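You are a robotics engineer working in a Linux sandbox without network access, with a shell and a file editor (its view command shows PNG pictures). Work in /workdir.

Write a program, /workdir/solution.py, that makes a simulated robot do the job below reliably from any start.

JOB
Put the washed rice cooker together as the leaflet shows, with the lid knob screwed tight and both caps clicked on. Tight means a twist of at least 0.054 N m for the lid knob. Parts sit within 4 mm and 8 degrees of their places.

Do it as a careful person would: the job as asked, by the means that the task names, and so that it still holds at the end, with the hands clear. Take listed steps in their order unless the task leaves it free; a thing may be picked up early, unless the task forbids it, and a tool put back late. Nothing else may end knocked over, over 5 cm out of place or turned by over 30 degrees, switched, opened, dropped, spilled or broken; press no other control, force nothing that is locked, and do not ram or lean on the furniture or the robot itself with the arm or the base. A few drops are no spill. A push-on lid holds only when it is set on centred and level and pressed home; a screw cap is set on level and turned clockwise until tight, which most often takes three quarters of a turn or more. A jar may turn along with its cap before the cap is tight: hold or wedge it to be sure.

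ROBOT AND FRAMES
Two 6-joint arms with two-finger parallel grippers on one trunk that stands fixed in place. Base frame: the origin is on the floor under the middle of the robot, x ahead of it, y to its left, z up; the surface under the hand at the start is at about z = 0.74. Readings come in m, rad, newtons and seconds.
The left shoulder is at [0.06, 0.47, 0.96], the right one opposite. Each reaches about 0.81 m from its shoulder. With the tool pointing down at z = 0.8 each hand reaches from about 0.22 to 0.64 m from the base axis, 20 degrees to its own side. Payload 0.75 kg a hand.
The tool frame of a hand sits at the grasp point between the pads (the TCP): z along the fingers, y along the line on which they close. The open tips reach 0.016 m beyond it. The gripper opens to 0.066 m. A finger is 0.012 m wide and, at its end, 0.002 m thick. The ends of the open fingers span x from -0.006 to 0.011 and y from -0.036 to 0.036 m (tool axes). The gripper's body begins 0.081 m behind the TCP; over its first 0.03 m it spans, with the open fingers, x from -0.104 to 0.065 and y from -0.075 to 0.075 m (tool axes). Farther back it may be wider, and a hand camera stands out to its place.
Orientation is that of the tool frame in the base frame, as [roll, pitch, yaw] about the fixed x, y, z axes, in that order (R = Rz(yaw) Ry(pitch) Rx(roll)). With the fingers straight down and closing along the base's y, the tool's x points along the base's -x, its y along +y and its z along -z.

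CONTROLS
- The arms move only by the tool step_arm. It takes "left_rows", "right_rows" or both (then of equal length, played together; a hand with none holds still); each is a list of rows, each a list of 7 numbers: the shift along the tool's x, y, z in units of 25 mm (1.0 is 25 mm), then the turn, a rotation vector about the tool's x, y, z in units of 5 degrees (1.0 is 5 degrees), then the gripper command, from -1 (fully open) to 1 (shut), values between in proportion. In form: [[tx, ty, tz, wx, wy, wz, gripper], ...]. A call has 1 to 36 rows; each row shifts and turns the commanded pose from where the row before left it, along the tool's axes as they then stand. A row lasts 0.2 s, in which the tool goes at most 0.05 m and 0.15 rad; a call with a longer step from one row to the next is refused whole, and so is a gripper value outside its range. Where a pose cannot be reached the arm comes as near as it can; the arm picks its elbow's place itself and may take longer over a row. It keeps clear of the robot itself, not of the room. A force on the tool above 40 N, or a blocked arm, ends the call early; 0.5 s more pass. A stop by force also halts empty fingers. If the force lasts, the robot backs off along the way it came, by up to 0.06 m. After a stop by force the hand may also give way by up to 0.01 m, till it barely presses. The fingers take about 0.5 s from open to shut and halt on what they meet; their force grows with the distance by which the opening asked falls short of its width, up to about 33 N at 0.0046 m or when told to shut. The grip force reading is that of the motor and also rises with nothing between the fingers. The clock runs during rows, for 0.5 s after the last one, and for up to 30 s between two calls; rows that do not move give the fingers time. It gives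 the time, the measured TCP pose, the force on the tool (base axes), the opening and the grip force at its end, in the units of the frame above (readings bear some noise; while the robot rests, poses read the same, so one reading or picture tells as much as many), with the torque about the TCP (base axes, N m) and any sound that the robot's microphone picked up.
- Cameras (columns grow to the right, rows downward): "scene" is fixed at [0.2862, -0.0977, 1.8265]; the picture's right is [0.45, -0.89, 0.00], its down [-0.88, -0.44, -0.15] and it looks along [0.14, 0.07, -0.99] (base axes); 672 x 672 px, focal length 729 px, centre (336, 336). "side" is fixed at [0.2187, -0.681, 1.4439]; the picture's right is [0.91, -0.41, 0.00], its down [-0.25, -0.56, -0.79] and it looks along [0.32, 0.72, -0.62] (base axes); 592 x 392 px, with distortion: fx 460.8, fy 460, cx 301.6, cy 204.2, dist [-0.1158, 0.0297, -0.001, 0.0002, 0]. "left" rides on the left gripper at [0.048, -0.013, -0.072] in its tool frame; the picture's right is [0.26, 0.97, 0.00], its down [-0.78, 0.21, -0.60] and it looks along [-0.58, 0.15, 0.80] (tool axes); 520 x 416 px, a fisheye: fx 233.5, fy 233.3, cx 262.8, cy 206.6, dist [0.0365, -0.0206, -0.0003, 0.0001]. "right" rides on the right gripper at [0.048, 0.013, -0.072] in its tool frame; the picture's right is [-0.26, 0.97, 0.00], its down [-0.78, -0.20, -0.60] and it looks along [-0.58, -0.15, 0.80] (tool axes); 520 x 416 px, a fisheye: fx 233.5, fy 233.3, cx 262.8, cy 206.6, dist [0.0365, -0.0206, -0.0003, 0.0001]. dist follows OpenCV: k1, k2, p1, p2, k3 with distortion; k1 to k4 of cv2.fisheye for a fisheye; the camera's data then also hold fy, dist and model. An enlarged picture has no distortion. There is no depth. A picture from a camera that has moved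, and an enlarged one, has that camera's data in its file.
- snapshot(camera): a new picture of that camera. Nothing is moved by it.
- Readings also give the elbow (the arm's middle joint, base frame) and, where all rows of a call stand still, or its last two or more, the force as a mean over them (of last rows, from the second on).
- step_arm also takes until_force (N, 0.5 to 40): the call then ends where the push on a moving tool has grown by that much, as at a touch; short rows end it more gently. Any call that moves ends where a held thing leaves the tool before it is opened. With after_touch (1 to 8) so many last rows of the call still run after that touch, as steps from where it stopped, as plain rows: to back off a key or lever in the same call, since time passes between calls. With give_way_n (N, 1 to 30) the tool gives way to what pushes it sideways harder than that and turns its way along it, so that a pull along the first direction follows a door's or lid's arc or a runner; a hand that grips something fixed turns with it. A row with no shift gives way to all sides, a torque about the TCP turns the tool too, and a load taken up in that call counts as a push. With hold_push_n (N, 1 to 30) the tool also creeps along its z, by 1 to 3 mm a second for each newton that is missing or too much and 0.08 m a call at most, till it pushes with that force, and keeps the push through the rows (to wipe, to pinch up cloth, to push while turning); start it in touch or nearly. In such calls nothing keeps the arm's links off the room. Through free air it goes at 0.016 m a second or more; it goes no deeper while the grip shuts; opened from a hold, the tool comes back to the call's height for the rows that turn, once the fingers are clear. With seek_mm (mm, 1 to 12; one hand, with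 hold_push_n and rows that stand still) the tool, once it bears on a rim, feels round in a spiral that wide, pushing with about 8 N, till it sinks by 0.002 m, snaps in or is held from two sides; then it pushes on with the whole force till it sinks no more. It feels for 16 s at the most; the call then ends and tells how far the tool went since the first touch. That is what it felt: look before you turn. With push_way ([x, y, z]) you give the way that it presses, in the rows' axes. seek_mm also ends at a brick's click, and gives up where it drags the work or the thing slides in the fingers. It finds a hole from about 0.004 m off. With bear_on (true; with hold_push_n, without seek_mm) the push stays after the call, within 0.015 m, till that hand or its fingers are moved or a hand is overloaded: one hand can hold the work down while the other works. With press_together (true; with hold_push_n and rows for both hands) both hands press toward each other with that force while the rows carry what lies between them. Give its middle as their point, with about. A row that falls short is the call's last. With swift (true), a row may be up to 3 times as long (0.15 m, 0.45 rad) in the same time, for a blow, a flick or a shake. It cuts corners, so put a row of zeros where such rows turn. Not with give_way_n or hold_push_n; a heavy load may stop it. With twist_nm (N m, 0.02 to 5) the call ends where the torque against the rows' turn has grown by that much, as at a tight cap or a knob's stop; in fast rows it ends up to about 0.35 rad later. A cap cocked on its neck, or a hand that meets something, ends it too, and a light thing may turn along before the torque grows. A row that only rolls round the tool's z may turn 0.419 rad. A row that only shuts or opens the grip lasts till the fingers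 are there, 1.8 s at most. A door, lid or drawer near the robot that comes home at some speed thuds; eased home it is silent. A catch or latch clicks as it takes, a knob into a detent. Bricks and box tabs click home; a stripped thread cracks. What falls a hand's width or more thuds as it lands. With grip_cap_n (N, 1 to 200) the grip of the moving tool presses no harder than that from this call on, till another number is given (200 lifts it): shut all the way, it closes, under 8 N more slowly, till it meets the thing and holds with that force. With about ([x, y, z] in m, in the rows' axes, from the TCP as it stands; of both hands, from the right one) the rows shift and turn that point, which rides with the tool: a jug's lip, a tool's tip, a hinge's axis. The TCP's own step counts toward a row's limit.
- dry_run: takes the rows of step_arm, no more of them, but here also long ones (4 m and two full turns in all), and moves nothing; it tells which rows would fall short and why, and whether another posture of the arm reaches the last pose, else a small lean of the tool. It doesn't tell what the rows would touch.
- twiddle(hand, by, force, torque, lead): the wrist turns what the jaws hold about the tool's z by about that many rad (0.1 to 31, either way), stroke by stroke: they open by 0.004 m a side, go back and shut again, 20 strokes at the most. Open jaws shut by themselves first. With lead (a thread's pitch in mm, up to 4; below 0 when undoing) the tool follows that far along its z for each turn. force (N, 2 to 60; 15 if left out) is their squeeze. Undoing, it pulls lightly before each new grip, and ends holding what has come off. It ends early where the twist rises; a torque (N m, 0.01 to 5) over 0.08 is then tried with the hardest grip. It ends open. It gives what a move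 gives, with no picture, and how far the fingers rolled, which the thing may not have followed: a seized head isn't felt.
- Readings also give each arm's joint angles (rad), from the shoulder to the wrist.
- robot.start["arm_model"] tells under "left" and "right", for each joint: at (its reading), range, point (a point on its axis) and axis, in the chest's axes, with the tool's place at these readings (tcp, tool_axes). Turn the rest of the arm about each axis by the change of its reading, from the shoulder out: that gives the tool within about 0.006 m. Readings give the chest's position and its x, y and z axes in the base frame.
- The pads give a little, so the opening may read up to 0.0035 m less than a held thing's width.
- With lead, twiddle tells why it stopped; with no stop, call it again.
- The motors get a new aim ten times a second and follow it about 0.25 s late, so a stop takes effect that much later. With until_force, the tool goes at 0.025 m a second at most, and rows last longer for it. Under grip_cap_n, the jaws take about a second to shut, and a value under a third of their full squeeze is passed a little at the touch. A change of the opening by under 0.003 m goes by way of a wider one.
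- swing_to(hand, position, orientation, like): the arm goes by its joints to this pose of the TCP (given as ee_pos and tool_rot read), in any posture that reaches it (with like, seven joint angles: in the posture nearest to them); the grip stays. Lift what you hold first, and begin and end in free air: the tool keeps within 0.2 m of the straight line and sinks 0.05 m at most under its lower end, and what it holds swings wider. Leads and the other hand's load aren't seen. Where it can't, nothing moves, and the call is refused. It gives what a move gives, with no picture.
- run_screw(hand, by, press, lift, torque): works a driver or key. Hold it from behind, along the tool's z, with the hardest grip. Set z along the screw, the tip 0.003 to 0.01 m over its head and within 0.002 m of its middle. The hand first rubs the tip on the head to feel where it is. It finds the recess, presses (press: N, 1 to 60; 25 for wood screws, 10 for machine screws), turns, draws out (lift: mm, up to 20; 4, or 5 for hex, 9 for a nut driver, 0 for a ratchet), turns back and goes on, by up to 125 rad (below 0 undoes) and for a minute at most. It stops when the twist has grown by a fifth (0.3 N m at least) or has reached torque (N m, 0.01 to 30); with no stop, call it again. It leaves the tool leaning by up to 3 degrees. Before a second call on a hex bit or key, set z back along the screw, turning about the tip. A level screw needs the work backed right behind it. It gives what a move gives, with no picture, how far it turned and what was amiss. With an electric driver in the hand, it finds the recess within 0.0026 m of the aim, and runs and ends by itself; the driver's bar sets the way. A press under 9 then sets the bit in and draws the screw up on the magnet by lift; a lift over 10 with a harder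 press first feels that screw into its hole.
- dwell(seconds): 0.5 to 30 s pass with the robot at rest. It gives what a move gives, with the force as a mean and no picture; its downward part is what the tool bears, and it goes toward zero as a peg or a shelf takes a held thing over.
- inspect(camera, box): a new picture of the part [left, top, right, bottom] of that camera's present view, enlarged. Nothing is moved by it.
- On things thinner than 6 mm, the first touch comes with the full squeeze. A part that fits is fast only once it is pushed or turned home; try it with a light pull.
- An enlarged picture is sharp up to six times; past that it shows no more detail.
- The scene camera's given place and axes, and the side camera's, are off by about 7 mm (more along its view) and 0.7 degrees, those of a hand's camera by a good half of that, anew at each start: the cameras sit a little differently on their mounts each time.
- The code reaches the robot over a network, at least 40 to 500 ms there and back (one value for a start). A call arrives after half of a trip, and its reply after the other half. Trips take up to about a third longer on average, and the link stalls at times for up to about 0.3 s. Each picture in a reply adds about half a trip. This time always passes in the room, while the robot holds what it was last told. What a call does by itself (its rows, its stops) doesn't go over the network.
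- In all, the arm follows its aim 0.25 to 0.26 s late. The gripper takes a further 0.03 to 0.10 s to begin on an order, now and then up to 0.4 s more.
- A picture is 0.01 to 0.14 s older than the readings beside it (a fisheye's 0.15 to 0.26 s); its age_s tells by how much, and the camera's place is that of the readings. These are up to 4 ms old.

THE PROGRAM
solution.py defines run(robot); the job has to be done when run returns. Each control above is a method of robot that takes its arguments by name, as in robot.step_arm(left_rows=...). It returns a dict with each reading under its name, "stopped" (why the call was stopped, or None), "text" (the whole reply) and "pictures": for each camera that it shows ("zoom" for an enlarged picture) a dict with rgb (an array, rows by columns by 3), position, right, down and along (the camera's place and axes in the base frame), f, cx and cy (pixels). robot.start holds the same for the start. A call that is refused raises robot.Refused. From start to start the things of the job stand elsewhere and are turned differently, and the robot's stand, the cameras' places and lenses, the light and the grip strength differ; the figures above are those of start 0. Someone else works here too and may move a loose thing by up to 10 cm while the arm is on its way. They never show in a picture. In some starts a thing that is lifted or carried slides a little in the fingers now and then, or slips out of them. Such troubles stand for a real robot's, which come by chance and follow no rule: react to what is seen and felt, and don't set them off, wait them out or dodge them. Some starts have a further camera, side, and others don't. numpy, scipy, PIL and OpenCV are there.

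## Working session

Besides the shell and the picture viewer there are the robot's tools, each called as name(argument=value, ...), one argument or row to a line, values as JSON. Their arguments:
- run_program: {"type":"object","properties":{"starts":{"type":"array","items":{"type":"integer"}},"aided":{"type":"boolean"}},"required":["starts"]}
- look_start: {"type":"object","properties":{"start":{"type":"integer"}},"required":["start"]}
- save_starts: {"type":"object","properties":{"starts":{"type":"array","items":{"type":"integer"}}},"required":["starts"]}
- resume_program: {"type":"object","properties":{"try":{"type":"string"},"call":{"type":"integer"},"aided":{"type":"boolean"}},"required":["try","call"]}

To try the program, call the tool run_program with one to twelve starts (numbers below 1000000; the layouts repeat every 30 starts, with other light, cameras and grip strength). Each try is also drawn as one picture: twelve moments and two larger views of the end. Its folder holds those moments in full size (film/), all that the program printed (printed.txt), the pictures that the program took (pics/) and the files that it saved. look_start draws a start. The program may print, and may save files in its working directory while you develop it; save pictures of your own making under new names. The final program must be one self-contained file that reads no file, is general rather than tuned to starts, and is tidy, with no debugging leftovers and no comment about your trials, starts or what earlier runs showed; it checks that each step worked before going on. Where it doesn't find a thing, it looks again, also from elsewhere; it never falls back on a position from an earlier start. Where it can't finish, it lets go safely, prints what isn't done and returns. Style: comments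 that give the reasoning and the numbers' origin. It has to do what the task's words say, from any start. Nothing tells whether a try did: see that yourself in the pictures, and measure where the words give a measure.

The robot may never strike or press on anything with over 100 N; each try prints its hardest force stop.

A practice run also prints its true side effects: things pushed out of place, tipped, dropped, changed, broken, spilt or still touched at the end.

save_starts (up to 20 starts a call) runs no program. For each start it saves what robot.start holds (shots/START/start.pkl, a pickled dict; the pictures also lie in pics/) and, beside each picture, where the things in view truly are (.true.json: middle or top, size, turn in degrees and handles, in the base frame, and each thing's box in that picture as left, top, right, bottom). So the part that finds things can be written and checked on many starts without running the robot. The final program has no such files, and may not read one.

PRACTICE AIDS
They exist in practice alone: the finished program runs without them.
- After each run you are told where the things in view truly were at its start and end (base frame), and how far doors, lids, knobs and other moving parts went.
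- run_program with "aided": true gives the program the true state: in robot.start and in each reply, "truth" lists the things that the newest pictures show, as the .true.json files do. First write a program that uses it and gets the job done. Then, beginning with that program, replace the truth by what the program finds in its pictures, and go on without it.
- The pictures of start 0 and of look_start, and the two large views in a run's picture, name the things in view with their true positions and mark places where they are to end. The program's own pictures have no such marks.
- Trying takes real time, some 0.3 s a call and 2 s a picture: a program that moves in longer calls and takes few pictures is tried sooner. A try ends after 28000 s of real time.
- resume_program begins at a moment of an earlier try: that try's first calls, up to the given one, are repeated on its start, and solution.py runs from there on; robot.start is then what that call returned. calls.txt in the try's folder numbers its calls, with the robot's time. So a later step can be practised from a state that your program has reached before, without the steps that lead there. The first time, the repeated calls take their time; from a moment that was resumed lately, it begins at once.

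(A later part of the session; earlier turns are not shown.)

```bash
cd /workdir && cat src/40_arm.py src/50_things.py
```

```text
# ---------------------------------------------------------------- arms

# Link lengths from robot.start["arm_model"]: the upper arm is 0.3 m long with a 0.06 m kink.
UPPER_ARM, KINK, FOREARM, HAND = np.hypot(0.3, 0.06), np.arctan2(0.06, 0.3), 0.3, 0.1997
REAL_JOINTS = [0, 1, 3, 4, 5, 6]  # the third of the seven readings is a dummy
# Friction gives each joint a play: half of the way that its aim must go back before it follows (rad, measured).
# The shoulder also hangs below its aim, by so much for each metre that the elbow, the wrist and the tool
# reach out, and its play grows by a share of that.
PLAY = np.array([2.1, 4.5, 6.0, 3.2, 4.0, 3.4]) * 1e-3
SAG_PER_M, PLAY_PER_SAG = (0.015, 0.0184, 0.0173), 0.72
SHOULDER = np.eye(6)[1]
SHOULDER_STIFFNESS = 230  # N m/rad, from the force readings while pressing
# How far the true arm may be from the read one: joint zeros, sag (shoulder, elbow, wrist), base, tool.
ARM_DOUBT = np.r_[0.03, 0.02, 0.02, 0.07, 0.03, 0.03, 0.02, 0.01, 0.01, [0.015] * 3, [0.006] * 3, [0.002] * 3, [0.007] * 3]
OPEN = 0.066
PAD = np.array([2.5, 0, 10]) * MM  # the middle of the pads' front part, in the tool's axes


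def finger_edges(width):
    """The sharp edges of both fingers that the hand's camera sees, measured in its pictures."""
    shape = Shape()
    lines = [((-2.4, 0, 16), (-22.1, 5.5, -40), 24), ((-2.4, 0, 16), (7.3, 0, 16), 6),
             ((7.3, 1.9, 16), (14.6, 17.8, -20), 18)]
    for side in (-1, 1):
        for start, end, count in lines:
            start, end = (np.array([start, end]) * MM + Y * width / 2) * [1, side, 1]
            shape.add_edge(np.linspace(start, end, count + 2)[1:-1], unit(end - start), X, X, 0)
    return shape


def finger_screen(width):
    """A little more than what the fingers hide from the hand's camera."""
    tip = [(-3.4, -0.7, 17), (8.3, -0.7, 17), (8.3, 3, 17), (-3.4, 3, 17),
           (-23, 4.7, -40), (-24, 27, -40), (20, 29.5, -40), (22, 4.7, -40)]
    root = [(-17, 3, -22), (19, 3, -22), (19, 21, -22), (31, 5, -38), (31, 29, -38), (32, 6, -52), (32, 30, -52),
            (-29, 5, -52), (-29, 30, -52), (-20, 7, -85), (20, 7, -85), (-20, 30, -85), (20, 30, -85)]
    shape = Shape()
    for side, corners in itertools.product((-1, 1), (tip, root)):
        shape.hull((np.array(corners) + Y * width / MM / 2) * [1, side, 1])
    return shape


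class Trouble(Exception):
    """A step went wrong in a way that calls for letting go and a fresh look."""


class Arm:
    """One arm. Joints are as they are read; `pose` and `solve` go between them and where the fingers truly are."""

    def __init__(self, robot, name):
        self.robot, self.name = robot, name
        self.sign = -1 if name == 'left' else 1
        model = robot.start['arm_model'][name]
        self.shoulder = np.array(robot.start['chest position']) + model['point'][1]
        self.low, self.high = np.array(model['range'])[REAL_JOINTS].T
        self.low[4] = 0.12  # a wrist that stays bent one way never passes its singular pose
        self.base, self.mount = np.eye(4), np.eye(4)
        self.sightings = []
        self.set_errors(np.zeros(len(ARM_DOUBT)))
        self.lead = np.zeros(6)  # how far each joint's aim is ahead of it
        self.opening, self.heard = OPEN, ''
        self.take_reading(robot.start)
        self.lens = Lens(robot.start['pictures'][name])
        self.camera = inverse(self.read_pose) @ self.lens.pose

    # -- geometry

    def links(self, joints):
        """The elbow, the wrist and the tool's pose of an arm without errors, in the base frame."""
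        q = np.moveaxis(joints, -1, 0)
        waist = turns(Z, self.sign * q[0])
        elbow = self.shoulder + UPPER_ARM * (waist @ turns(Y, q[1] + KINK))[..., 2]
        fore = waist @ turns(Y, q[1] + q[2])
        wrist = elbow + FOREARM * fore[..., 2]
        hand = fore @ turns(Z, self.sign * q[3]) @ turns(Y, q[4]) @ turns(Z, self.sign * q[5])
        return elbow, wrist, frame(hand, wrist + HAND * hand[..., 2])

    def unfold(self, pose):
        """The joints of an arm without errors for a pose in the base frame."""
        wrist = pose[..., :3, 3] - HAND * pose[..., :3, 2] - self.shoulder
        span = norm(wrist)
        rise = np.arccos(np.clip((UPPER_ARM ** 2 + span ** 2 - FOREARM ** 2) / (2 * UPPER_ARM * span), -1, 1))
        bend = np.arccos(np.clip((span ** 2 - UPPER_ARM ** 2 - FOREARM ** 2) / (2 * UPPER_ARM * FOREARM), -1, 1))
        upper = np.arctan2(norm(wrist[..., :2]), wrist[..., 2]) - rise
        hand = (turns(Z, heading(wrist)) @ turns(Y, upper + bend)).swapaxes(-1, -2) @ pose[..., :3, :3]
        return np.stack([self.sign * heading(wrist), upper - KINK, bend + KINK, self.sign * heading(hand[..., 2]),
                         tilt(hand), self.sign * np.arctan2(hand[..., 2, 1], -hand[..., 2, 0])], -1)

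    def set_errors(self, errors):
        self.errors = errors
        self.origin = nudged(np.eye(4), errors[9:15]) @ self.base
        self.tool = nudged(np.eye(4), errors[15:])

    def bent(self, joints):
        """What each joint truly has more than it reads: its zero's error and its sag under the arm's weight."""
        upper, fore = joints[..., 1] + KINK, joints[..., 1] + joints[..., 2]
        hand = np.sin(fore) * np.cos(joints[..., 4]) + np.cos(fore) * np.sin(joints[..., 4]) * np.cos(joints[..., 3])
        more = np.zeros(joints.shape) + self.errors[:6]
        more[..., 1] += self.errors[6] * (0.5 * np.sin(upper) + 0.3 * np.sin(fore) - 0.5)
        more[..., 2] += self.errors[7] * (np.sin(fore) - 1 + 0.2 * hand)
        more[..., 4] += self.errors[8] * hand
        return more

    def pose(self, joints=None):
        joints = self.joints if joints is None else joints
        return self.origin @ self.links(joints + self.bent(joints))[2] @ self.tool

    def solve(self, poses):
        true = self.unfold(inverse(self.origin) @ poses @ inverse(self.tool))
        return true - self.bent(true - self.bent(true))

    def room(self, joints):
        """How far the joints are from their ends and the elbow from straight (rad); below zero is out of reach."""
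        straight = KINK + 0.17 + max(0, -self.errors[2])
        return np.minimum(np.minimum(joints - self.low, self.high - joints).min(-1) - 0.04, joints[..., 2] - straight)

    def learn(self, joints, fit):
        """Takes in a sighting of the fixed things, which showed them at fit.pose instead of at the origin."""
        # The model can't follow the arm more closely than 0.4 mm and 0.1 degrees at the hand.
        seen = inverse(fit.pose) @ self.pose(joints)
        lever = np.eye(6)
        lever[:3, 3:] = np.cross(seen[:3, 3], np.eye(3))
        doubt = lever @ np.linalg.inv(fit.info + np.eye(6)) @ lever.T + np.diag([0.4 * MM] * 3 + [0.1 * DEG] * 3) ** 2
        self.sightings.append((joints, seen, np.linalg.cholesky(np.linalg.inv(doubt)).T))

        def misfit(errors):
            self.set_errors(errors)
            return np.concatenate([errors / ARM_DOUBT] + [w @ gap(s, self.pose(q)) for q, s, w in self.sightings])

        self.set_errors(least_squares(misfit, self.errors, x_scale=ARM_DOUBT, loss='soft_l1', f_scale=2.5).x)

    # -- moves

    def take_reading(self, reply):
        self.reply = reply
        # The pose is given more finely than the joints are.
        rotation = Rotation.from_euler('xyz', reply[self.name + '_tool_rot']).as_matrix()
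        self.read_pose = frame(rotation, reply[self.name + '_ee_pos'])
        self.joints = self.unfold(self.read_pose)
        self.width = reply[self.name + '_width']

    def reaches(self, joints):
        """How far the elbow, the wrist and the tool stand out from the shoulder."""
        elbow, wrist, tool = self.links(joints)
        outward = turns(Z, self.sign * joints[..., 0])[..., 0]
        return np.stack([dot(p - self.shoulder, outward) for p in (elbow, wrist, tool[..., :3, 3])], -1)

    def sag(self, joints):
        return (self.reaches(joints) @ SAG_PER_M)[..., None] * SHOULDER

    def play(self, joints):
        return PLAY + PLAY_PER_SAG * self.sag(joints)

    def strain(self, joints, push):
        """The further lead of the shoulder that presses the hand down by so many newtons."""
        return push * self.reaches(joints)[..., 2:] / SHOULDER_STIFFNESS * SHOULDER

    def row(self, step=np.zeros(6)):
        return [*map(float, step[:3] / 0.025), *map(float, step[3:] / (5 * DEG)), float(1 - 2 * self.opening / OPEN)]

    def send(self, rows, **options):
        for first in range(0, len(rows), 36):
            self.take_reading(self.robot.step_arm(**{self.name + '_rows': rows[first:first + 36]}, **options))
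            self.heard += ' '.join(line for line in self.reply['text'].splitlines() if line.startswith('heard'))
            if self.reply['stopped']:
                self.lead = self.sag(self.joints)  # a stop sets the aim to the reading
                raise Trouble(self.reply['stopped'])

    def follow(self, path, pace=0.045, rest=2, push=0.0, **options):
        """Goes through the joint postures of the path, at most `pace` metres a row, making up for the joints' play."""
        start = self.joints
        path = np.vstack([start, path])
        path = np.vstack([start] + [np.linspace(a, b, int(abs(b - a).max() / 0.02) + 2)[1:]
                                    for a, b in zip(path, path[1:])])
        turned, slacks = start, [np.clip(self.lead / self.play(start), -1, 1)]
        for joints in path[1:]:
            moved = abs(joints - turned) > 3e-4
            slacks.append(np.where(moved, np.sign(joints - turned), slacks[-1]))
            turned = np.where(moved, joints, turned)
        aims = path + self.play(path) * slacks + self.strain(path, push)
        self.drive(np.vstack([start + self.lead, aims[1:]]), pace, rest, **options)
        play = self.play(self.joints)
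        self.lead = np.where(SHOULDER * push, self.lead, np.clip(self.lead, -play, play))
        # A shoulder that has just moved freely is at the end of its play, however wide that is here.
        way, since = slacks[-1][1], np.flatnonzero(np.r_[True, np.array(slacks)[1:, 1] != slacks[-1][1]])[-1]
        asked, went = way * (path[-1, 1] - path[since, 1]), way * (self.joints[1] - path[since, 1])
        if not push and went > max(2e-3, min(0.5 * asked, 0.008)):
            self.lead[1] = way * play[1]

    def drive(self, aims, pace, rest, **options):
        """Leads the joints' aims through these postures, of which the first is the present aim."""
        last, aims = aims[-1], aims - self.sag(aims)
        poses = self.links(aims)[2]
        steps = np.array([gap(a, b) for a, b in zip(poses, poses[1:])])
        cost = np.max([norm(steps[:, :3]) / pace, norm(steps[:, 3:]) / min(0.14, 6 * pace),
                       abs(np.diff(aims, axis=0)).max(1) / 0.2], 0)
        way = np.r_[0, np.cumsum(cost + 1e-9)]
        # The first and the last row of a long way are half as long, which spares what is carried a jolt.
        sizes = np.ones(int(np.ceil(way[-1]))) if way[-1] < 3 else np.r_[0.5, np.ones(int(way[-1])), 0.5]
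        marks = np.r_[0, np.cumsum(sizes)] / sizes.sum() * way[-1]
        poses = self.links(np.column_stack([np.interp(marks, way, column) for column in aims.T]))[2]
        rows = [self.row(gap(np.eye(4), inverse(a) @ b)) for a, b in zip(poses, poses[1:])]
        self.send(rows + [self.row()] * rest, **options)
        self.lead = last - self.joints

    def rates(self, point):
        """The step (see nudged) of a point of the tool for each radian of each joint, as columns."""
        poses = self.pose(self.joints + np.vstack([np.zeros(6), 1e-5 * np.eye(6)])) @ shift(point)
        return np.column_stack([gap(poses[0], pose) for pose in poses[1:]]) / 1e-5

    def miss(self, goal, point):
        return gap(self.pose() @ shift(point), goal @ shift(point))

    def small_change(self, miss, point, lever=0.03):
        """The joints' turns that best make up a small miss of a point of the tool.

        A joint that has to turn back does so only roughly, and the shoulder hardly at all, so these are
        spared, at the cost of a slight tilt: a degree weighs as much as half a millimetre.
        """
        weights = np.array([1, 1, 0.35, lever, lever, lever])
        rates = weights[:, None] * self.rates(point)
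        rough = norm(rates.T) * np.array([0.8, 0, 2.5, 2, 2, 2]) * 1e-3
        best = np.inf, None
        for ways in itertools.product((1, -1), (1,), *[(1, -1)] * 4):
            sizes, left = nnls(np.vstack([rates * ways, 0.012 * np.eye(6)]), np.r_[weights * miss, np.zeros(6)])
            back = (sizes > 0) * np.clip(1 - ways * self.lead / self.play(self.joints), 0, 2) / 2
            best = min(best, (np.hypot(left, norm(back * rough)), sizes * ways), key=lambda b: b[0])
        return best[1]

    def lower(self, goal, point, height=0.0, within=0.8 * MM, way=Z):
        """Comes down along a way, in ever shorter steps, till a point of the tool is that high over its place at the goal."""
        for _ in range(10):
            miss = self.miss(goal, point)
            above, aside = -miss[2] - height, miss[:3] - way * miss[2]
            if above < 1.2 * MM and norm(aside) < within and norm(miss[3:]) < 4 * DEG:
                break
            miss[:3] = aside - way * (min(0.6 * above, 0.03) if above > 3 * MM else max(above - 0.5 * MM, 0))
            change = self.small_change(miss, point, 0.03 + 4 * np.clip(above, 0, 0.02))
            self.follow([self.joints + change], pace=0.008)
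        return self.miss(goal, point)

    def bear(self, change=np.zeros(6), push=0.0, pace=0.008, rest=2, **options):
        """A small move in touch with something, with the shoulder pressing the hand down by `push` newtons."""
        play = self.play(self.joints)
        lead = np.where(abs(change) > 3e-4, np.sign(change) * play, self.lead)
        lead = np.where(SHOULDER, play + self.strain(self.joints, push), lead)
        self.drive(self.joints + np.array([self.lead, change + lead]), pace, rest, **options)
        self.lead = np.where(SHOULDER, self.lead, np.clip(self.lead, -play, play))

    def line(self, pose, **options):
        """Goes straight to the pose."""
        here = self.pose()
        self.follow(self.solve(between(here, pose, int(norm(gap(here, pose)[:3]) / 0.01) + 1)), **options)

    def set_fingers(self, opening, **options):
        self.opening = float(np.clip(opening, 0, OPEN))
        self.send([self.row()] * 2, **options)

    def check_hold(self, width):
        """The pads give by up to 3.5 mm; empty fingers shut to almost nothing, and press just as hard."""
        if not (max(width - 4.5 * MM, 0.8 * MM) < self.width < width + 2.5 * MM and self.reply[self.name + '_grasp_force'] > 10):
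            raise Trouble('the fingers do not hold it')

    def grip(self, width):
        self.set_fingers(0)
        if self.reply[self.name + '_grasp_force'] < 20:  # the gripper is sometimes slow to begin
            self.set_fingers(0)
        self.check_hold(width)

    # -- the hand's camera

    def eye_pose(self, tool=None):
        return (self.pose() if tool is None else tool) @ self.mount @ self.camera

    def view(self, box=None):
        """A picture, placed by the arm's model."""
        if box is None:
            reply = self.robot.snapshot(camera=self.name)
        else:
            reply = self.robot.inspect(camera=self.name, box=[int(b) for b in box])
        view = View(reply['pictures'][self.name if box is None else 'zoom'])
        view.pose = self.pose() @ self.mount @ inverse(self.read_pose) @ view.pose
        view.tool = shift(view.eye - self.eye_pose()[:3, 3]) @ self.pose()  # the joints creep after a reading
        view.screens = [(finger_screen(self.width), view.tool)]
        return view

    def close_view(self, point, radius):
        """An enlarged picture of a ball in the world, if the camera has it in view."""
        self.lens.pose = self.eye_pose()
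        box = self.lens.box_around(point, radius)
        return None if box is None else self.view(box)

    def find_fingers(self):
        """The camera sits a few millimetres off on its mount; the fingers in its pictures tell how."""
        views, shapes = [], []
        for opening in (0.028, OPEN):
            self.set_fingers(opening)
            view = self.view(FINGER_BOX)
            view.pose, view.screens = inverse(self.pose()) @ view.pose, []
            views.append(view)
            shapes.append(finger_edges(self.width))
        spread = [4 * MM] * 3 + [0.4 * DEG] * 3
        starts = [pose for depth in (-4, 0, 4) for _, pose in
                  slides(views[0], shapes[0], shift(unit(PAD - views[0].eye) * depth * MM), 9 * MM, 2)]
        fit = max((refine(views, shapes, start, spread, (20, 14, 9, 6, 4, 3), np.eye(4)) for start in starts),
                  key=lambda f: f.score)
        if fit.score > 0.4:
            self.mount = inverse(fit.pose) @ self.mount
        return fit


FINGER_BOX = (150, 90, 380, 320)  # the part of a hand's picture that holds the open fingers


# ---------------------------------------------------------------- the things
# The world's origin is the middle of the cooker's foot, with x from its switch to its back and z up.
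# All sizes (mm) were measured in the cameras' pictures. A part's own axes are those of the world when it is in place.

def cooker_shape():
    shape = Shape().lathe([(0, 0), (72, 0), (80.2, 20), (80.2, 99.1, 0), (78.9, 105, 0), (66.8, 105, 0), (63.9, 102, 0),
                           (63.9, 49.5), (59.7, 49.5, 0), (0, 49.5)], count=128)
    shape.block(cuboid(-110, -70, -30.3, 30.3, 17.7, 42.2), 2)  # the switch's panel
    shape.block(cuboid(-97.5, -95.3, -7.2, 7.2, 42.2, 52), 0.3, spacing=1)  # the switch's blade
    shape.block(cuboid(-24, 24, 84.8, 117, 46.5, 65.5), 0.4, hollow=cuboid(-21.1, 21.1, 87.8, 114, 50, 65.5))  # tray
    shape.block(cuboid(-14, 14, -95, -76, 41, 50), 0.8)  # the tongue's foot
    tongue = [(-7.9, 50), (7.9, 50), (7.9, 74.1), (5.15, 78.2), (-5.15, 78.2), (-7.9, 74.1)]
    return shape.block([[(x, y, z) for x, z in tongue] for y in (-89.6, -86)], 0.3, spacing=1)


def with_board(shape):
    return shape.block(cuboid(-230, 100, -310, 310, -10, 0), 1, spacing=6)


def switch_cap_shape():
    return Shape().block(cuboid(-7.5, 7.5, -13, 13, 0, 14.6), 0.7, cuboid(-1.75, 1.75, -7.8, 7.8, 0, 10), spacing=0.8)


def cup_shape():
    return Shape().block(cuboid(-20, 20, -12, 12, 0, 38), 0.4, cuboid(-17, 17, -9, 9, 4, 38), spacing=1.2)


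def pot_shape():
    return Shape().lathe([(0, 0), (60.3, 0, 1), (60.3, 75), (66, 75, 0), (66, 78, 0), (58.2, 78, 0), (58.2, 3), (0, 3)],
                         count=96)


def basket_shape():
    return Shape().lathe([(0, 0), (56.1, 0, 0), (56.1, 23.7), (66, 23.7, 0), (66, 27, 0), (53.4, 27, 0), (53.4, 4), (8, 4),
                          (8, 36, 1.5), (0, 36)], count=96)


def lid_shape():
    shape = Shape().lathe([(0, 0), (51.5, 0), (51.5, 6), (67, 6, 0), (67, 10, 0), (53.9, 10, 0), (32, 20), (12.2, 24.5),
                           (12.2, 27, 0.5), (0, 27)], count=96)
    shape.lathe([(2.55, 26), (2.55, 38, 0.8), (0, 38)], count=16)  # the stud
    return shape.lathe([(10, 14), (10, 23, 0.5), (5.6, 23), (5.6, 32, 0.3), (3, 32, 0), (3, 27)], at=(37.5, 0), count=32)


def vent_shape():
    """The lid's vent alone, from the height at which its cap sits."""
    return Shape().lathe([(10, -9), (10, 0, 0.5), (5.6, 0), (5.6, 9, 0.3), (3, 9, 0), (3, 4)], count=32)


def knob_shape():
    return Shape().lathe([(3.3, 14), (3.3, 0, 0), (16, 0, 0.5), (16, 22, 3.3), (0, 22)], count=64)


def vent_cap_shape():
    return Shape().lathe([(6, 10), (6, 0, 0), (9.5, 0, 0.5), (9.5, 14, 1), (0, 14)], count=48)


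def holder_shape():
    shape = Shape().block(cuboid(-28, 28, -10, 10, 0, 42), 0.4, cuboid(-25, 25, -7, 7, 4, 42), spacing=1.2)
    return shape.block(cuboid(-11.6, 11.6, 10, 18, 0, 30), 0.4, cuboid(-8.6, 8.6, 10.01, 15, 0, 30), spacing=1.2)


def paddle_shape():
    blade = [(-23, 0), (23, 0), (23, 44), (8.5, 70), (-8.5, 70), (-23, 44)]
    handle = [(-8.5, 70), (8.5, 70), (10.3, 141), (6.3, 145), (-6.3, 145), (-10.3, 141)]
    shape = Shape()
    for outline in (blade, handle):
        shape.block([[(x, y, z) for x, z in outline] for y in (-4.5, 4.5)], 1.5)
    return shape


def stand_shape():
    return Shape().block(cuboid(-30.3, 30.3, -11.3, 11.3, 0, 32), 0.4, cuboid(-24.5, 24.5, -5.8, 5.8, 2, 32))
```

```bash
cd /workdir && cat src/55_room.py src/60_cell.py src/70_plan.py
```

```text
# ---------------------------------------------------------------- keeping clear

class Thing:
    """A shape at a pose in the world."""

    home, order = np.eye(4), 1

    def __init__(self, name, shape, pose=None):
        self.name, self.shape, self.pose = name, shape, pose
        self.low, self.high = shape.skin.min(0), shape.skin.max(0)
        self.middle = (self.low + self.high) / 2
        self.radius = norm(shape.skin - self.middle).max()

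    def at(self, pose):
        twin = copy.copy(self)
        twin.pose = pose
        return twin

    @property
    def centre(self):
        return carry(self.pose, self.middle)


def finger_points():
    """Points on the finger on the +y side when shut, from its cross-sections (z; x from, to; y from, to)."""
    sections = np.array([(16, -2.4, 7.3, 0, 2), (0, -8, 11.5, 1.6, 9), (-20, -15, 19, 3.5, 19), (-38, -22, 31, 5.3, 29),
                         (-52, -29, 32, 6, 30), (-81, -20, 20, 7, 30)])
    points = []
    for z in (16, 13, 10, 6, 2, -2, -7, -12, -18, -24, -31, -38, -45, -52, -62, -72):
        x0, x1, y0, y1 = (np.interp(-z, -sections[:, 0], column) for column in sections.T[1:])
        points += [(x, y, z) for x in np.linspace(x0, x1, 3 if z > -10 else 4) for y in (y0, y1)]
        points += [(x, (y0 + y1) / 2, z) for x in (x0, x1) if z < -10]
    return np.array(points) * MM


FINGER = finger_points()
# The rest of the hand as balls (x, y, z, radius): rails, motor, wrist, the bracket at the back, and the camera.
PALM = np.array([(x, y, -94, 18) for x in (-5, 5) for y in range(-60, 61, 20)] +
                [(-12, 0, -120, 38), (-8, 0, -160, 38), (0, 0, -200, 42)] +
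                [(x, y, -122, 24) for x in (-55, -78, -100) for y in (-10, 10)] +
                [(x, y, z, 14) for x, z in ((50, -76), (52, -96), (32, -92)) for y in (-14, 0, 14)]) * MM


def hand_balls(opening, load=None):
    """The hand, and what it holds (a thing posed in the tool's axes), as rows of x, y, z and radius."""
    points = [(FINGER + Y * opening / 2) * [1, side, 1] for side in (-1, 1)]
    if load is not None:
        points.append(carry(load.pose, load.shape.skin))
    return np.vstack([np.pad(np.vstack(points), ((0, 0), (0, 1))), PALM])


def clearance(poses, balls, things, enough=0.03):
    """For each of a stack of poses, the least distance of the balls from the things, up to `enough`."""
    points = carry(poses, balls[:, :3])
    radii = np.broadcast_to(balls[:, 3], points.shape[:2])
    least = np.full(points.shape[:2], enough)
    extent = (norm(balls[:, :3]) + balls[:, 3]).max()
    for thing in things:
        if (norm(poses[:, :3, 3] - thing.centre) < thing.radius + extent + enough).any():
            local = carry(inverse(thing.pose), points)
            near = np.maximum(thing.low - local, local - thing.high).max(-1) - radii < least
            if near.any():
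                least[near] = np.minimum(least[near], thing.shape.distance(local[near]) - radii[near])
    return least.min(1)


# ---------------------------------------------------------------- finding the cooker and the arms' errors

BOARD_HEIGHT = 0.75  # the board is 10 mm thick and lies on a surface at about 0.74 m


class Cell:
    """The robot with its cameras, in the cooker's world."""

    def __init__(self, robot):
        self.robot = robot
        self.arms = [Arm(robot, name) for name in ('left', 'right')]
        self.cooker, self.fixed = cooker_shape(), with_board(cooker_shape())
        self.things = {'cooker': Thing('cooker', self.cooker, np.eye(4)),
                       'board': Thing('board', with_board(Shape()), np.eye(4)),
                       'table': Thing('table', Shape().block(cuboid(-800, 800, -900, 900, -60, -10), spacing=0), np.eye(4)),
                       'unknown': Thing('unknown', Shape().block(cuboid(-300, 200, -400, 400, 0, 150), spacing=0), np.eye(4))}
        self.scene_fix = np.eye(4)
        self.scene_lens = Lens(robot.start['pictures']['scene'])
        self.scene_given = self.scene_lens.pose

    def scene_view(self, point=None, radius=None):
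        if point is None:
            view = View(self.robot.snapshot(camera='scene')['pictures']['scene'])
        else:
            box = self.scene_lens.box_around(np.asarray(point, float), radius)
            if box is None:
                return None
            view = View(self.robot.inspect(camera='scene', box=box)['pictures']['zoom'])
        view.pose = self.scene_fix @ view.pose
        return view

    def rest_joints(self, arm):
        """Folded beside the board, out of the scene camera's view of it."""
        return arm.unfold(tool_pose(arm.shoulder + [0.24, 0.02 * arm.sign, 0.1], 0.0))

    def parked(self, arm):
        return abs(arm.joints - self.rest_joints(arm)).max() < 0.2

    def park(self, arm):
        if not self.parked(arm):
            self.travel(arm, self.rest_joints(arm))

    def find_cooker(self):
        """Sets the world's origin from the scene camera."""
        view = self.scene_view()
        middle = np.array([0.55, 0.05, BOARD_HEIGHT])  # between the arms, where both reach
        spread = [0.02] * 3 + [0.7 * DEG, 0.7 * DEG, 0.3]
        spots = [pose for dx, dy in itertools.product((-0.08, 0.08), (-0.16, 0, 0.16)) for pose in
                 slides(view, self.cooker, shift(middle + [dx, dy, 0]), 0.09, 1, level=True)]
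        spots = [refine([view], self.cooker, pose, spread, (8, 5, 3)) for _, pose in sorted(spots, key=lambda s: -s[0])[:3]]
        spot = max(spots, key=lambda f: f.score).pose[:3, 3]
        views = [self.scene_view(spot + 0.06 * Z, 0.15), view]
        fits = [refine(views[:1], self.cooker, frame(turns(Z, yaw), spot), spread, (14, 9, 6, 4))
                for yaw in np.arange(-180, 180, 12) * DEG]
        fit = refine(views, self.fixed, max(fits, key=lambda f: f.score).pose, spread, (10, 7, 5, 3, 3))
        if fit.score < 0.3:
            return fit
        self.scene_fix = inverse(fit.pose) @ self.scene_fix
        self.scene_lens.pose = self.scene_fix @ self.scene_given
        level = frame(turns(Z, heading(fit.pose[:3, 0])), [*fit.pose[:2, 3], BOARD_HEIGHT])
        for arm in self.arms:
            arm.base = inverse(level)
            arm.set_errors(arm.errors)
        # The robot's own trunk, as dry runs near it show it.
        self.things['trunk'] = Thing('trunk', Shape().block(cuboid(-200, 195, -700, 700, 500, 820), spacing=0), inverse(level))
        return fit

    def sight_cooker(self, arm, wide):
        """Finds the cooker and the board in the hand's pictures, and teaches the arm's model."""
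        view = arm.view()
        spread = [0.03] * 3 + [0.1] * 3
        about = shift(arm.pose()[:3, 3])
        tilts = [np.zeros(3)] + [axis * 4 * DEG * way for axis in (X, Y, Z) for way in (-1, 1) if wide]
        starts = [pose for lean in tilts for _, pose in
                  slides(view, self.cooker, about @ spin(lean) @ inverse(about), 0.035 if wide else 0.02, 2 - wide)]
        fits = [refine([view], self.cooker, start, spread, (12, 8, 6, 4, 3)) for start in starts]
        fit = max(fits, key=lambda f: f.score, default=None)
        close = fit and fit.score > 0.25 and arm.close_view(carry(fit.pose, 0.06 * Z), 0.125)
        if not close:
            return None
        # The board's edges run beside the table's, so they come in only when the cooker alone has said where they are.
        fit = max((refine([close], self.cooker, fit.pose @ spin(Z * yaw * DEG), spread, (12, 8, 6, 4, 3))
                   for yaw in ((0, -5, 5, -10, 10) if wide else (0, -3, 3))), key=lambda f: f.score)
        fit = refine([close, view], self.fixed, fit.pose, spread, (4, 3, 3))
        if fit.score < 0.3:
            return None
        arm.learn(arm.joints, fit)
        return fit

    def calibrate(self, arm, looks=5):
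        """Looks at the cooker from postures that differ as much as they can."""
        course = heading(-carry(arm.origin, arm.shoulder))
        sight = unit(np.array([-0.15, 0, 1]))  # from the camera, clear of the fingers
        poses = np.array([tool_pose(0.06 * Z, course + swing * DEG, lean * DEG) @ spin(X * roll * DEG) @
                          shift(-arm.camera[:3, 3] - sight * away)
                          for swing in range(-150, 181, 30) for lean in (-35, -15, 10, 30, 45) for roll in (-20, 0, 20)
                          for away in (0.25, 0.3)])
        joints = arm.solve(poses)
        # Until the arm is known it may be 3 cm off; the paddle stands 0.147 m high.
        lowest = carry(poses, hand_balls(OPEN)[:, :3])[..., 2].min(1)
        joints = joints[(arm.room(joints) > 0.15) & (lowest > 0.185) & (abs(joints[:, 3]) < 1.3)]
        chosen = joints[norm(joints[:, 3:] - [0, 0.9, 0]).argmin()]
        arm.follow([chosen], rest=2)
        fit = arm.find_fingers()
        note(arm.name, 'fingers', fit.score, gap(np.eye(4), arm.mount) * 1e3, len(joints))
        apart = np.full(len(joints), np.inf)
        for _ in range(2 * looks):
            fit = self.sight_cooker(arm, wide=len(arm.sightings) < 3)
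            note(arm.name, 'look', chosen, fit and (round(fit.score, 2), gap(np.eye(4), fit.pose) * 1e3))
            if len(arm.sightings) >= looks:
                break
            apart = np.minimum(apart, norm((joints - chosen) * [2, 2, 1, 1, 1, 0.4]))
            chosen = joints[apart.argmax()]
            self.travel(arm, chosen)
        note(arm.errors * 1e3)
        note(np.array([gap(s, arm.pose(q)) for q, s, w in arm.sightings]) * 1e3)

    def obstacles(self, *without):
        return [t for t in self.things.values() if t.pose is not None and t.name not in without]

    def travel(self, arm, goal, load=None, pace=0.045, rest=2):
        """Goes through free air to a posture, by way of raised postures where the direct way is too tight."""
        things, balls = self.obstacles(load and load.name), hand_balls(max(arm.opening, arm.width), load)
        ends = np.array([arm.joints, goal])

        def raised(joints, height):
            pose = shift(Z * height) @ arm.pose(joints)
            inward = unit((carry(arm.origin, arm.shoulder) - pose[:3, 3]) * [1, 1, 0])
            options = arm.solve(shift(np.arange(0, 0.2, 0.01)[:, None] * inward) @ pose)
            return options[(arm.room(options) > 0).argmax()]

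        def worth(way):
            path = np.vstack([np.linspace(a, b, int(abs(b - a).max() / 0.04) + 2) for a, b in zip(way, way[1:])])
            poses = arm.pose(path)
            free = clearance(poses, balls, things)
            # Near its ends the way needn't be freer than they are.
            need = np.minimum(*[free[i] + 0.25 * norm(poses[:, :3, 3] - poses[i, :3, 3]) - 2 * MM for i in (0, -1)])
            return (free - np.minimum(need, 0.025)).min()

        best = -np.inf, None
        for first, last in ((0, 0), (0.04, 0.04), (0.1, 0.04), (0.04, 0.1), (0.1, 0.1), (0.18, 0.1), (0.1, 0.18), (0.2, 0.2)):
            way = [ends[0], raised(ends[0], first), raised(ends[1], last), ends[1]] if first else list(ends)
            way.insert(-1, goal - 0.025 * np.eye(6)[1])  # the shoulder's last move is downward, as its next will be
            best = max(best, (worth(way), way), key=lambda b: b[0])
            if best[0] >= 0:
                break
        arm.follow(best[1][1:], pace=pace, rest=rest)


# ---------------------------------------------------------------- parts and the ways to take them

class Part(Thing):
    """A loose part: where it belongs, how far it slides in there, and the ways to take it.

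    `order` is its symmetry about z (24 for a round part). A hold is (point, closing axis, width, cost) in the
    part's axes and mm; the hand may come to it from any side around the closing axis. `rests` are the quarter
    turns that lay it on its other sides, and `proud` is how far above its place it is let go.
    """

    def __init__(self, name, shape, base, home, depth, order, holds, rests=(), proud=0.0):
        super().__init__(name, shape)
        self.base, self.home, self.order = base, shift(np.array(home) * MM), order
        self.depth, self.proud = (depth - proud) * MM, proud * MM
        self.lies_flat = False  # on the board or the table, which fixes its height and tilt
        self.rests = [np.eye(3)] + [turn(axis * 90 * DEG) for axis in rests]
        self.likes = frame(turns(Z, np.arange(order) * 2 * np.pi / order))  # the turns under which it looks the same
        grasps, widths, costs = [], [], []
        for point, axis, width, cost in holds:
            for way, angle in itertools.product((1, -1), np.arange(-180, 180, 7.5) * DEG):
                along = turns(axis, angle) @ unit(axis * axis[2] - Z)
                axes = np.column_stack([np.cross(way * axis, along), way * axis, along])
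                grasp = frame(axes, np.array(point) * MM - axes @ PAD)
                free = [clearance(grasp[None], hand_balls(opening), [self.at(np.eye(4))])[0]
                        for opening in (width * MM, min(width * MM + 0.012, OPEN))]
                if free[0] > -1.6 * MM and free[1] > 0.5 * MM and (rests or abs(angle) < 92 * DEG):
                    grasps.append(grasp), widths.append(width * MM), costs.append(cost)
        self.grasps = self.likes @ np.array(grasps)[:, None]  # row i holds grasp i at each of those turns
        self.widths, self.costs = np.array(widths), np.array(costs, float)

    def resting(self, rotation, place):
        """The pose in which it lies, so turned, with its middle over that place."""
        centre = rotation @ self.middle
        return frame(rotation, place - [centre[0], centre[1], (self.shape.skin @ rotation[2]).min()])

    def offset(self, pose, goal):
        """The step (see nudged) from a goal to the pose, or to the nearest one that looks the same."""
        step = min((gap(goal, like) for like in pose @ self.likes), key=lambda s: norm(s[3:]))
        return step * [1, 1, 1, 1, 1, self.order <= 2]

    def shun(self, row):
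        """Makes a grasp that has failed, and those much like it, dearer."""
        unlike = norm((self.grasps[:, 0] - self.grasps[row, 0])[:, :3].reshape(-1, 12))
        self.costs += 2 * np.exp(-(unlike / 0.3) ** 2)


def around(count):
    return turns(Z, np.arange(count) * np.pi / count) @ Y


def make_parts():
    """In the leaflet's order. The pot is held across its wall and flange, and the lid by its stud."""
    return [
        Part('switch cap', switch_cap_shape(), 'cooker', (-96.4, 0, 42.2), 10, 2,
             [((0, 0, 10.5), Y, 26, 0), ((0, 0, 10.5), X, 15, 0), ((-3, 0, 9.5), Y, 26, 1), ((3, 0, 9.5), Y, 26, 1),
              ((0, -7, 10.5), X, 15, 1), ((0, 7, 10.5), X, 15, 1)], (X, Y, 2 * X), proud=2),
        Part('drip cup', cup_shape(), 'cooker', (0, 100.9, 50), 16, 2,
             [((0, 0, 29), X, 40, 0), ((0, 0, 29), Y, 24, 0), ((-11, 0, 30), Y, 24, 0.5), ((11, 0, 30), Y, 24, 0.5),
              ((0, 10.5, 32), Y, 3, 2), ((-8, 10.5, 32), Y, 3, 2.5), ((8, 10.5, 32), Y, 3, 2.5)], (X, Y, 2 * X)),
        Part('inner pot', pot_shape(), 'cooker', (0, 0, 45), 60, 24, [((0, 61.3, 70), turn(-12 * DEG * X) @ Y, 7, 0)]),
        Part('steam basket', basket_shape(), 'inner pot', (0, 0, 99.3), 24, 24, [((0, 0, 28), Y, 16.2, 0)]),
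        Part('lid', lid_shape(), 'steam basket', (0, 0, 120.3), 6, 1, [((0, 0, 35.6), axis, 5, 0) for axis in around(12)]),
        Part('lid knob', knob_shape(), 'lid', (0, 0, 147.3), 11, 24, [((0, 0, 14), Y, 32, 0)], (Y, 2 * Y), proud=3),
        Part('vent cap', vent_cap_shape(), 'lid', (37.5, 0, 143.3), 9, 24, [((0, 0, 11.5), Y, 19, 0)], (Y, 2 * Y), proud=4),
        Part('paddle holder', holder_shape(), 'cooker', (0, -100.3, 50), 29, 1,
             [((0, -1, 32), X, 56, 0.5), ((0, 0, 37), Y, 20, 0.5), ((-19, 0, 33), Y, 20, 0.5), ((19, 0, 33), Y, 20, 0.5),
              ((0, -8.5, 36), Y, 3, 2), ((-15, -8.5, 36), Y, 3, 2.5), ((15, -8.5, 36), Y, 3, 2.5)], (X, -X, Y, -Y, 2 * X)),
        Part('paddle', paddle_shape(), 'paddle holder', (0, -100.3, 54), 39, 2,
             [((0, 0, 125), Y, 9, 0), ((0, 0, 125), X, 20, 0.5)], (X,)),
    ]


# ---------------------------------------------------------------- planning

# How much wider than a part the fingers open: to take it, where there is room and at the least, and to let it go.
WIDE_GAP, TIGHT_GAP, DROP_GAP = 0.016, 0.007, 0.004
VENT_LIMIT = 9
MOVE_COST = 6.0  # of laying a part down on the way, against the costs of awkward grasps (about 1 each)


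def way_out(tool):
    """The steepest way, per metre of height, on which the fingers pass what lies between them."""
    way = Z - tool[..., 2, 1:2] * tool[..., :3, 1]
    return way / np.maximum(way[..., 2:], 0.4)


def backed(tool, height):
    return shift(way_out(tool) * height) @ tool


class Choices:
    """What each grasp of a part at one pose costs one arm; infinite where it is out of reach or would hit something."""

    def __init__(self, arm, part, pose, taking, rise):
        self.arm, self.part, self.pose, self.taking, self.rise = arm, part, pose, taking, rise
        self.tools = pose @ part.grasps
        self.cost = np.full(self.tools.shape[:2], np.inf)
        lean = np.pi - tilt(self.tools)
        able = (lean < 95 * DEG) & (abs(self.tools[..., 2, 1]) < 0.8)
        joints = arm.solve(self.tools[able])
        room = np.minimum(arm.room(joints), arm.room(arm.solve(shift(Z * rise) @ self.tools[able])))
        cost = ((lean[able] / (45 * DEG)) ** 2 + (np.maximum(0.4 - room, 0) / 0.25) ** 2 +
                (joints[:, 3] / 1.8) ** 2 + (joints[:, 5] / 2.6) ** 4)
        self.cost[able] = np.where(room > 0, cost, np.inf)
        self.cost += part.costs[:, None] / 2
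        self.checked = np.isinf(self.cost)

    def check(self, row, things):
        """Adds what tight room costs for one row of grasps."""
        todo = ~self.checked[row]
        opening = min(self.part.widths[row] + (TIGHT_GAP if self.taking else DROP_GAP), OPEN)
        poses = np.concatenate([backed(self.tools[row, todo], height) for height in (0, 0.012, self.rise)])
        free = clearance(poses, hand_balls(opening), things, 0.01).reshape(3, -1).min(0)
        self.cost[row, todo] += np.where(free > 0.8 * MM, (np.maximum(6 * MM - free, 0) / (4 * MM)) ** 2, np.inf)
        self.checked[row] = True


class Move:
    """One arm takes a part with one grasp and sets it down."""

    def __init__(self, take, put, row):
        self.arm, self.width, self.row = take.arm, take.part.widths[row], row
        self.cost = take.cost[row].min() + put.cost[row].min()
        self.grasp = take.part.grasps[row, take.cost[row].argmin()]
        self.pick, self.drop = take.tools[row, take.cost[row].argmin()], put.tools[row, put.cost[row].argmin()]
        self.goal = self.drop @ inverse(self.grasp)


def station(arms, part, pose, rise):
    return [[Choices(arm, part, pose, taking, rise) for taking in (True, False)] for arm in arms]


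def cheapest(stations, things, most=3):
    """The cheapest chain of moves from the first station to the last, by way of any others.

    A station is a list of (taking, putting) choices, one pair for each arm. Room is checked only for the
    grasps that the cheapest chain would use, until that chain has none left unchecked.
    """
    costs = np.array([[[c.cost.min(1) for c in pair] for pair in pairs] for pairs in stations])
    while True:
        take, put = (costs[:, :, k].reshape(len(stations), -1) for k in (0, 1))
        reached, steps, best = np.r_[0, np.full(len(stations) - 1, np.inf)], [], (np.inf, 0)
        for count in range(1, most + 1):
            held = reached[:, None] + take
            laid = held.min(0) + put
            steps.append((held.argmin(0), laid.argmin(1)))
            reached = laid.min(1) + MOVE_COST
            best = min(best, (reached[-1], count))
            reached[-1] = np.inf
        if np.isinf(best[0]):
            return []
        chain, end = [], len(stations) - 1
        for sources, grasps in steps[best[1] - 1::-1]:
            chain.insert(0, (sources[grasps[end]], end, *divmod(grasps[end], costs.shape[-1])))
            end = chain[0][0]
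        fresh = [(stop, arm, k, row) for *ends, arm, row in chain for k, stop in enumerate(ends)
                 if not stations[stop][arm][k].checked[row].all()]
        if not fresh:
            return [Move(stations[a][arm][0], stations[b][arm][1], row) for a, b, arm, row in chain]
        for stop, arm, k, row in fresh:
            stations[stop][arm][k].check(row, things)
            costs[stop, arm, k, row] = stations[stop][arm][k].cost[row].min()


def free_spots(part, things, count=5):
    """Places on the board, well apart, with the most room around them and near the middle between the arms."""
    grid = np.array([(x, y, 0) for x in np.arange(-0.21, 0.08, 0.005) for y in np.arange(-0.29, 0.29, 0.01)])
    reach = norm(part.shape.skin[:, :2] - part.middle[:2]).max()
    standing = [t for t in things if t.name not in ('board', 'table')]
    column = np.array([(0, 0, z, 0) for z in (0.004, 0.02, 0.04)])
    free = clearance(shift(grid), column, standing, 0.15) - reach
    on_board = np.minimum(grid[:, 0] + 0.23, 0.1 - grid[:, 0]).clip(None, 0.31 - abs(grid[:, 1])) > 0.018 + 0.25 * reach
    worth = np.where(on_board & (free > 7 * MM), np.minimum(free, 0.05) - 0.12 * norm(grid[:, :2] - [-0.17, 0]), -np.inf)
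    spots = []
    while len(spots) < count and np.isfinite(worth.max()):
        spots.append(grid[worth.argmax()])
        worth[norm(grid - spots[-1]) < 0.07] = -np.inf
    return spots


def plan(arms, part, things, goal):
    """The moves that bring a part to its goal, directly or by laying it on the board to turn it or hand it over."""
    first, last = station(arms, part, part.pose, 0.04), station(arms, part, goal, part.depth + 0.01)
    moves = cheapest([first, last], things, most=1)
    if moves and moves[0].cost < MOVE_COST + 2:
        return moves
    yaws = turns(Z, np.arange(24 // part.order) * 15 * DEG)
    rests = part.rests if tilt(part.pose) > 60 * DEG else part.rests[:1]
    stops = [station(arms, part, part.resting(yaw @ rest, spot), 0.03) for spot in free_spots(part, things)
             for rest in rests if rest[2, 2] > -0.9
             for yaw in (yaws if rest[2, 2] > 0.9 else turns(Z, np.arange(12) * 30 * DEG))]
    if part.name == 'lid':  # it sits on the basket at any turn
        stops += [station(arms, part, goal @ frame(yaw), part.depth + 0.01) for yaw in yaws[1:]]
    return cheapest([first] + stops + [last], things)
```

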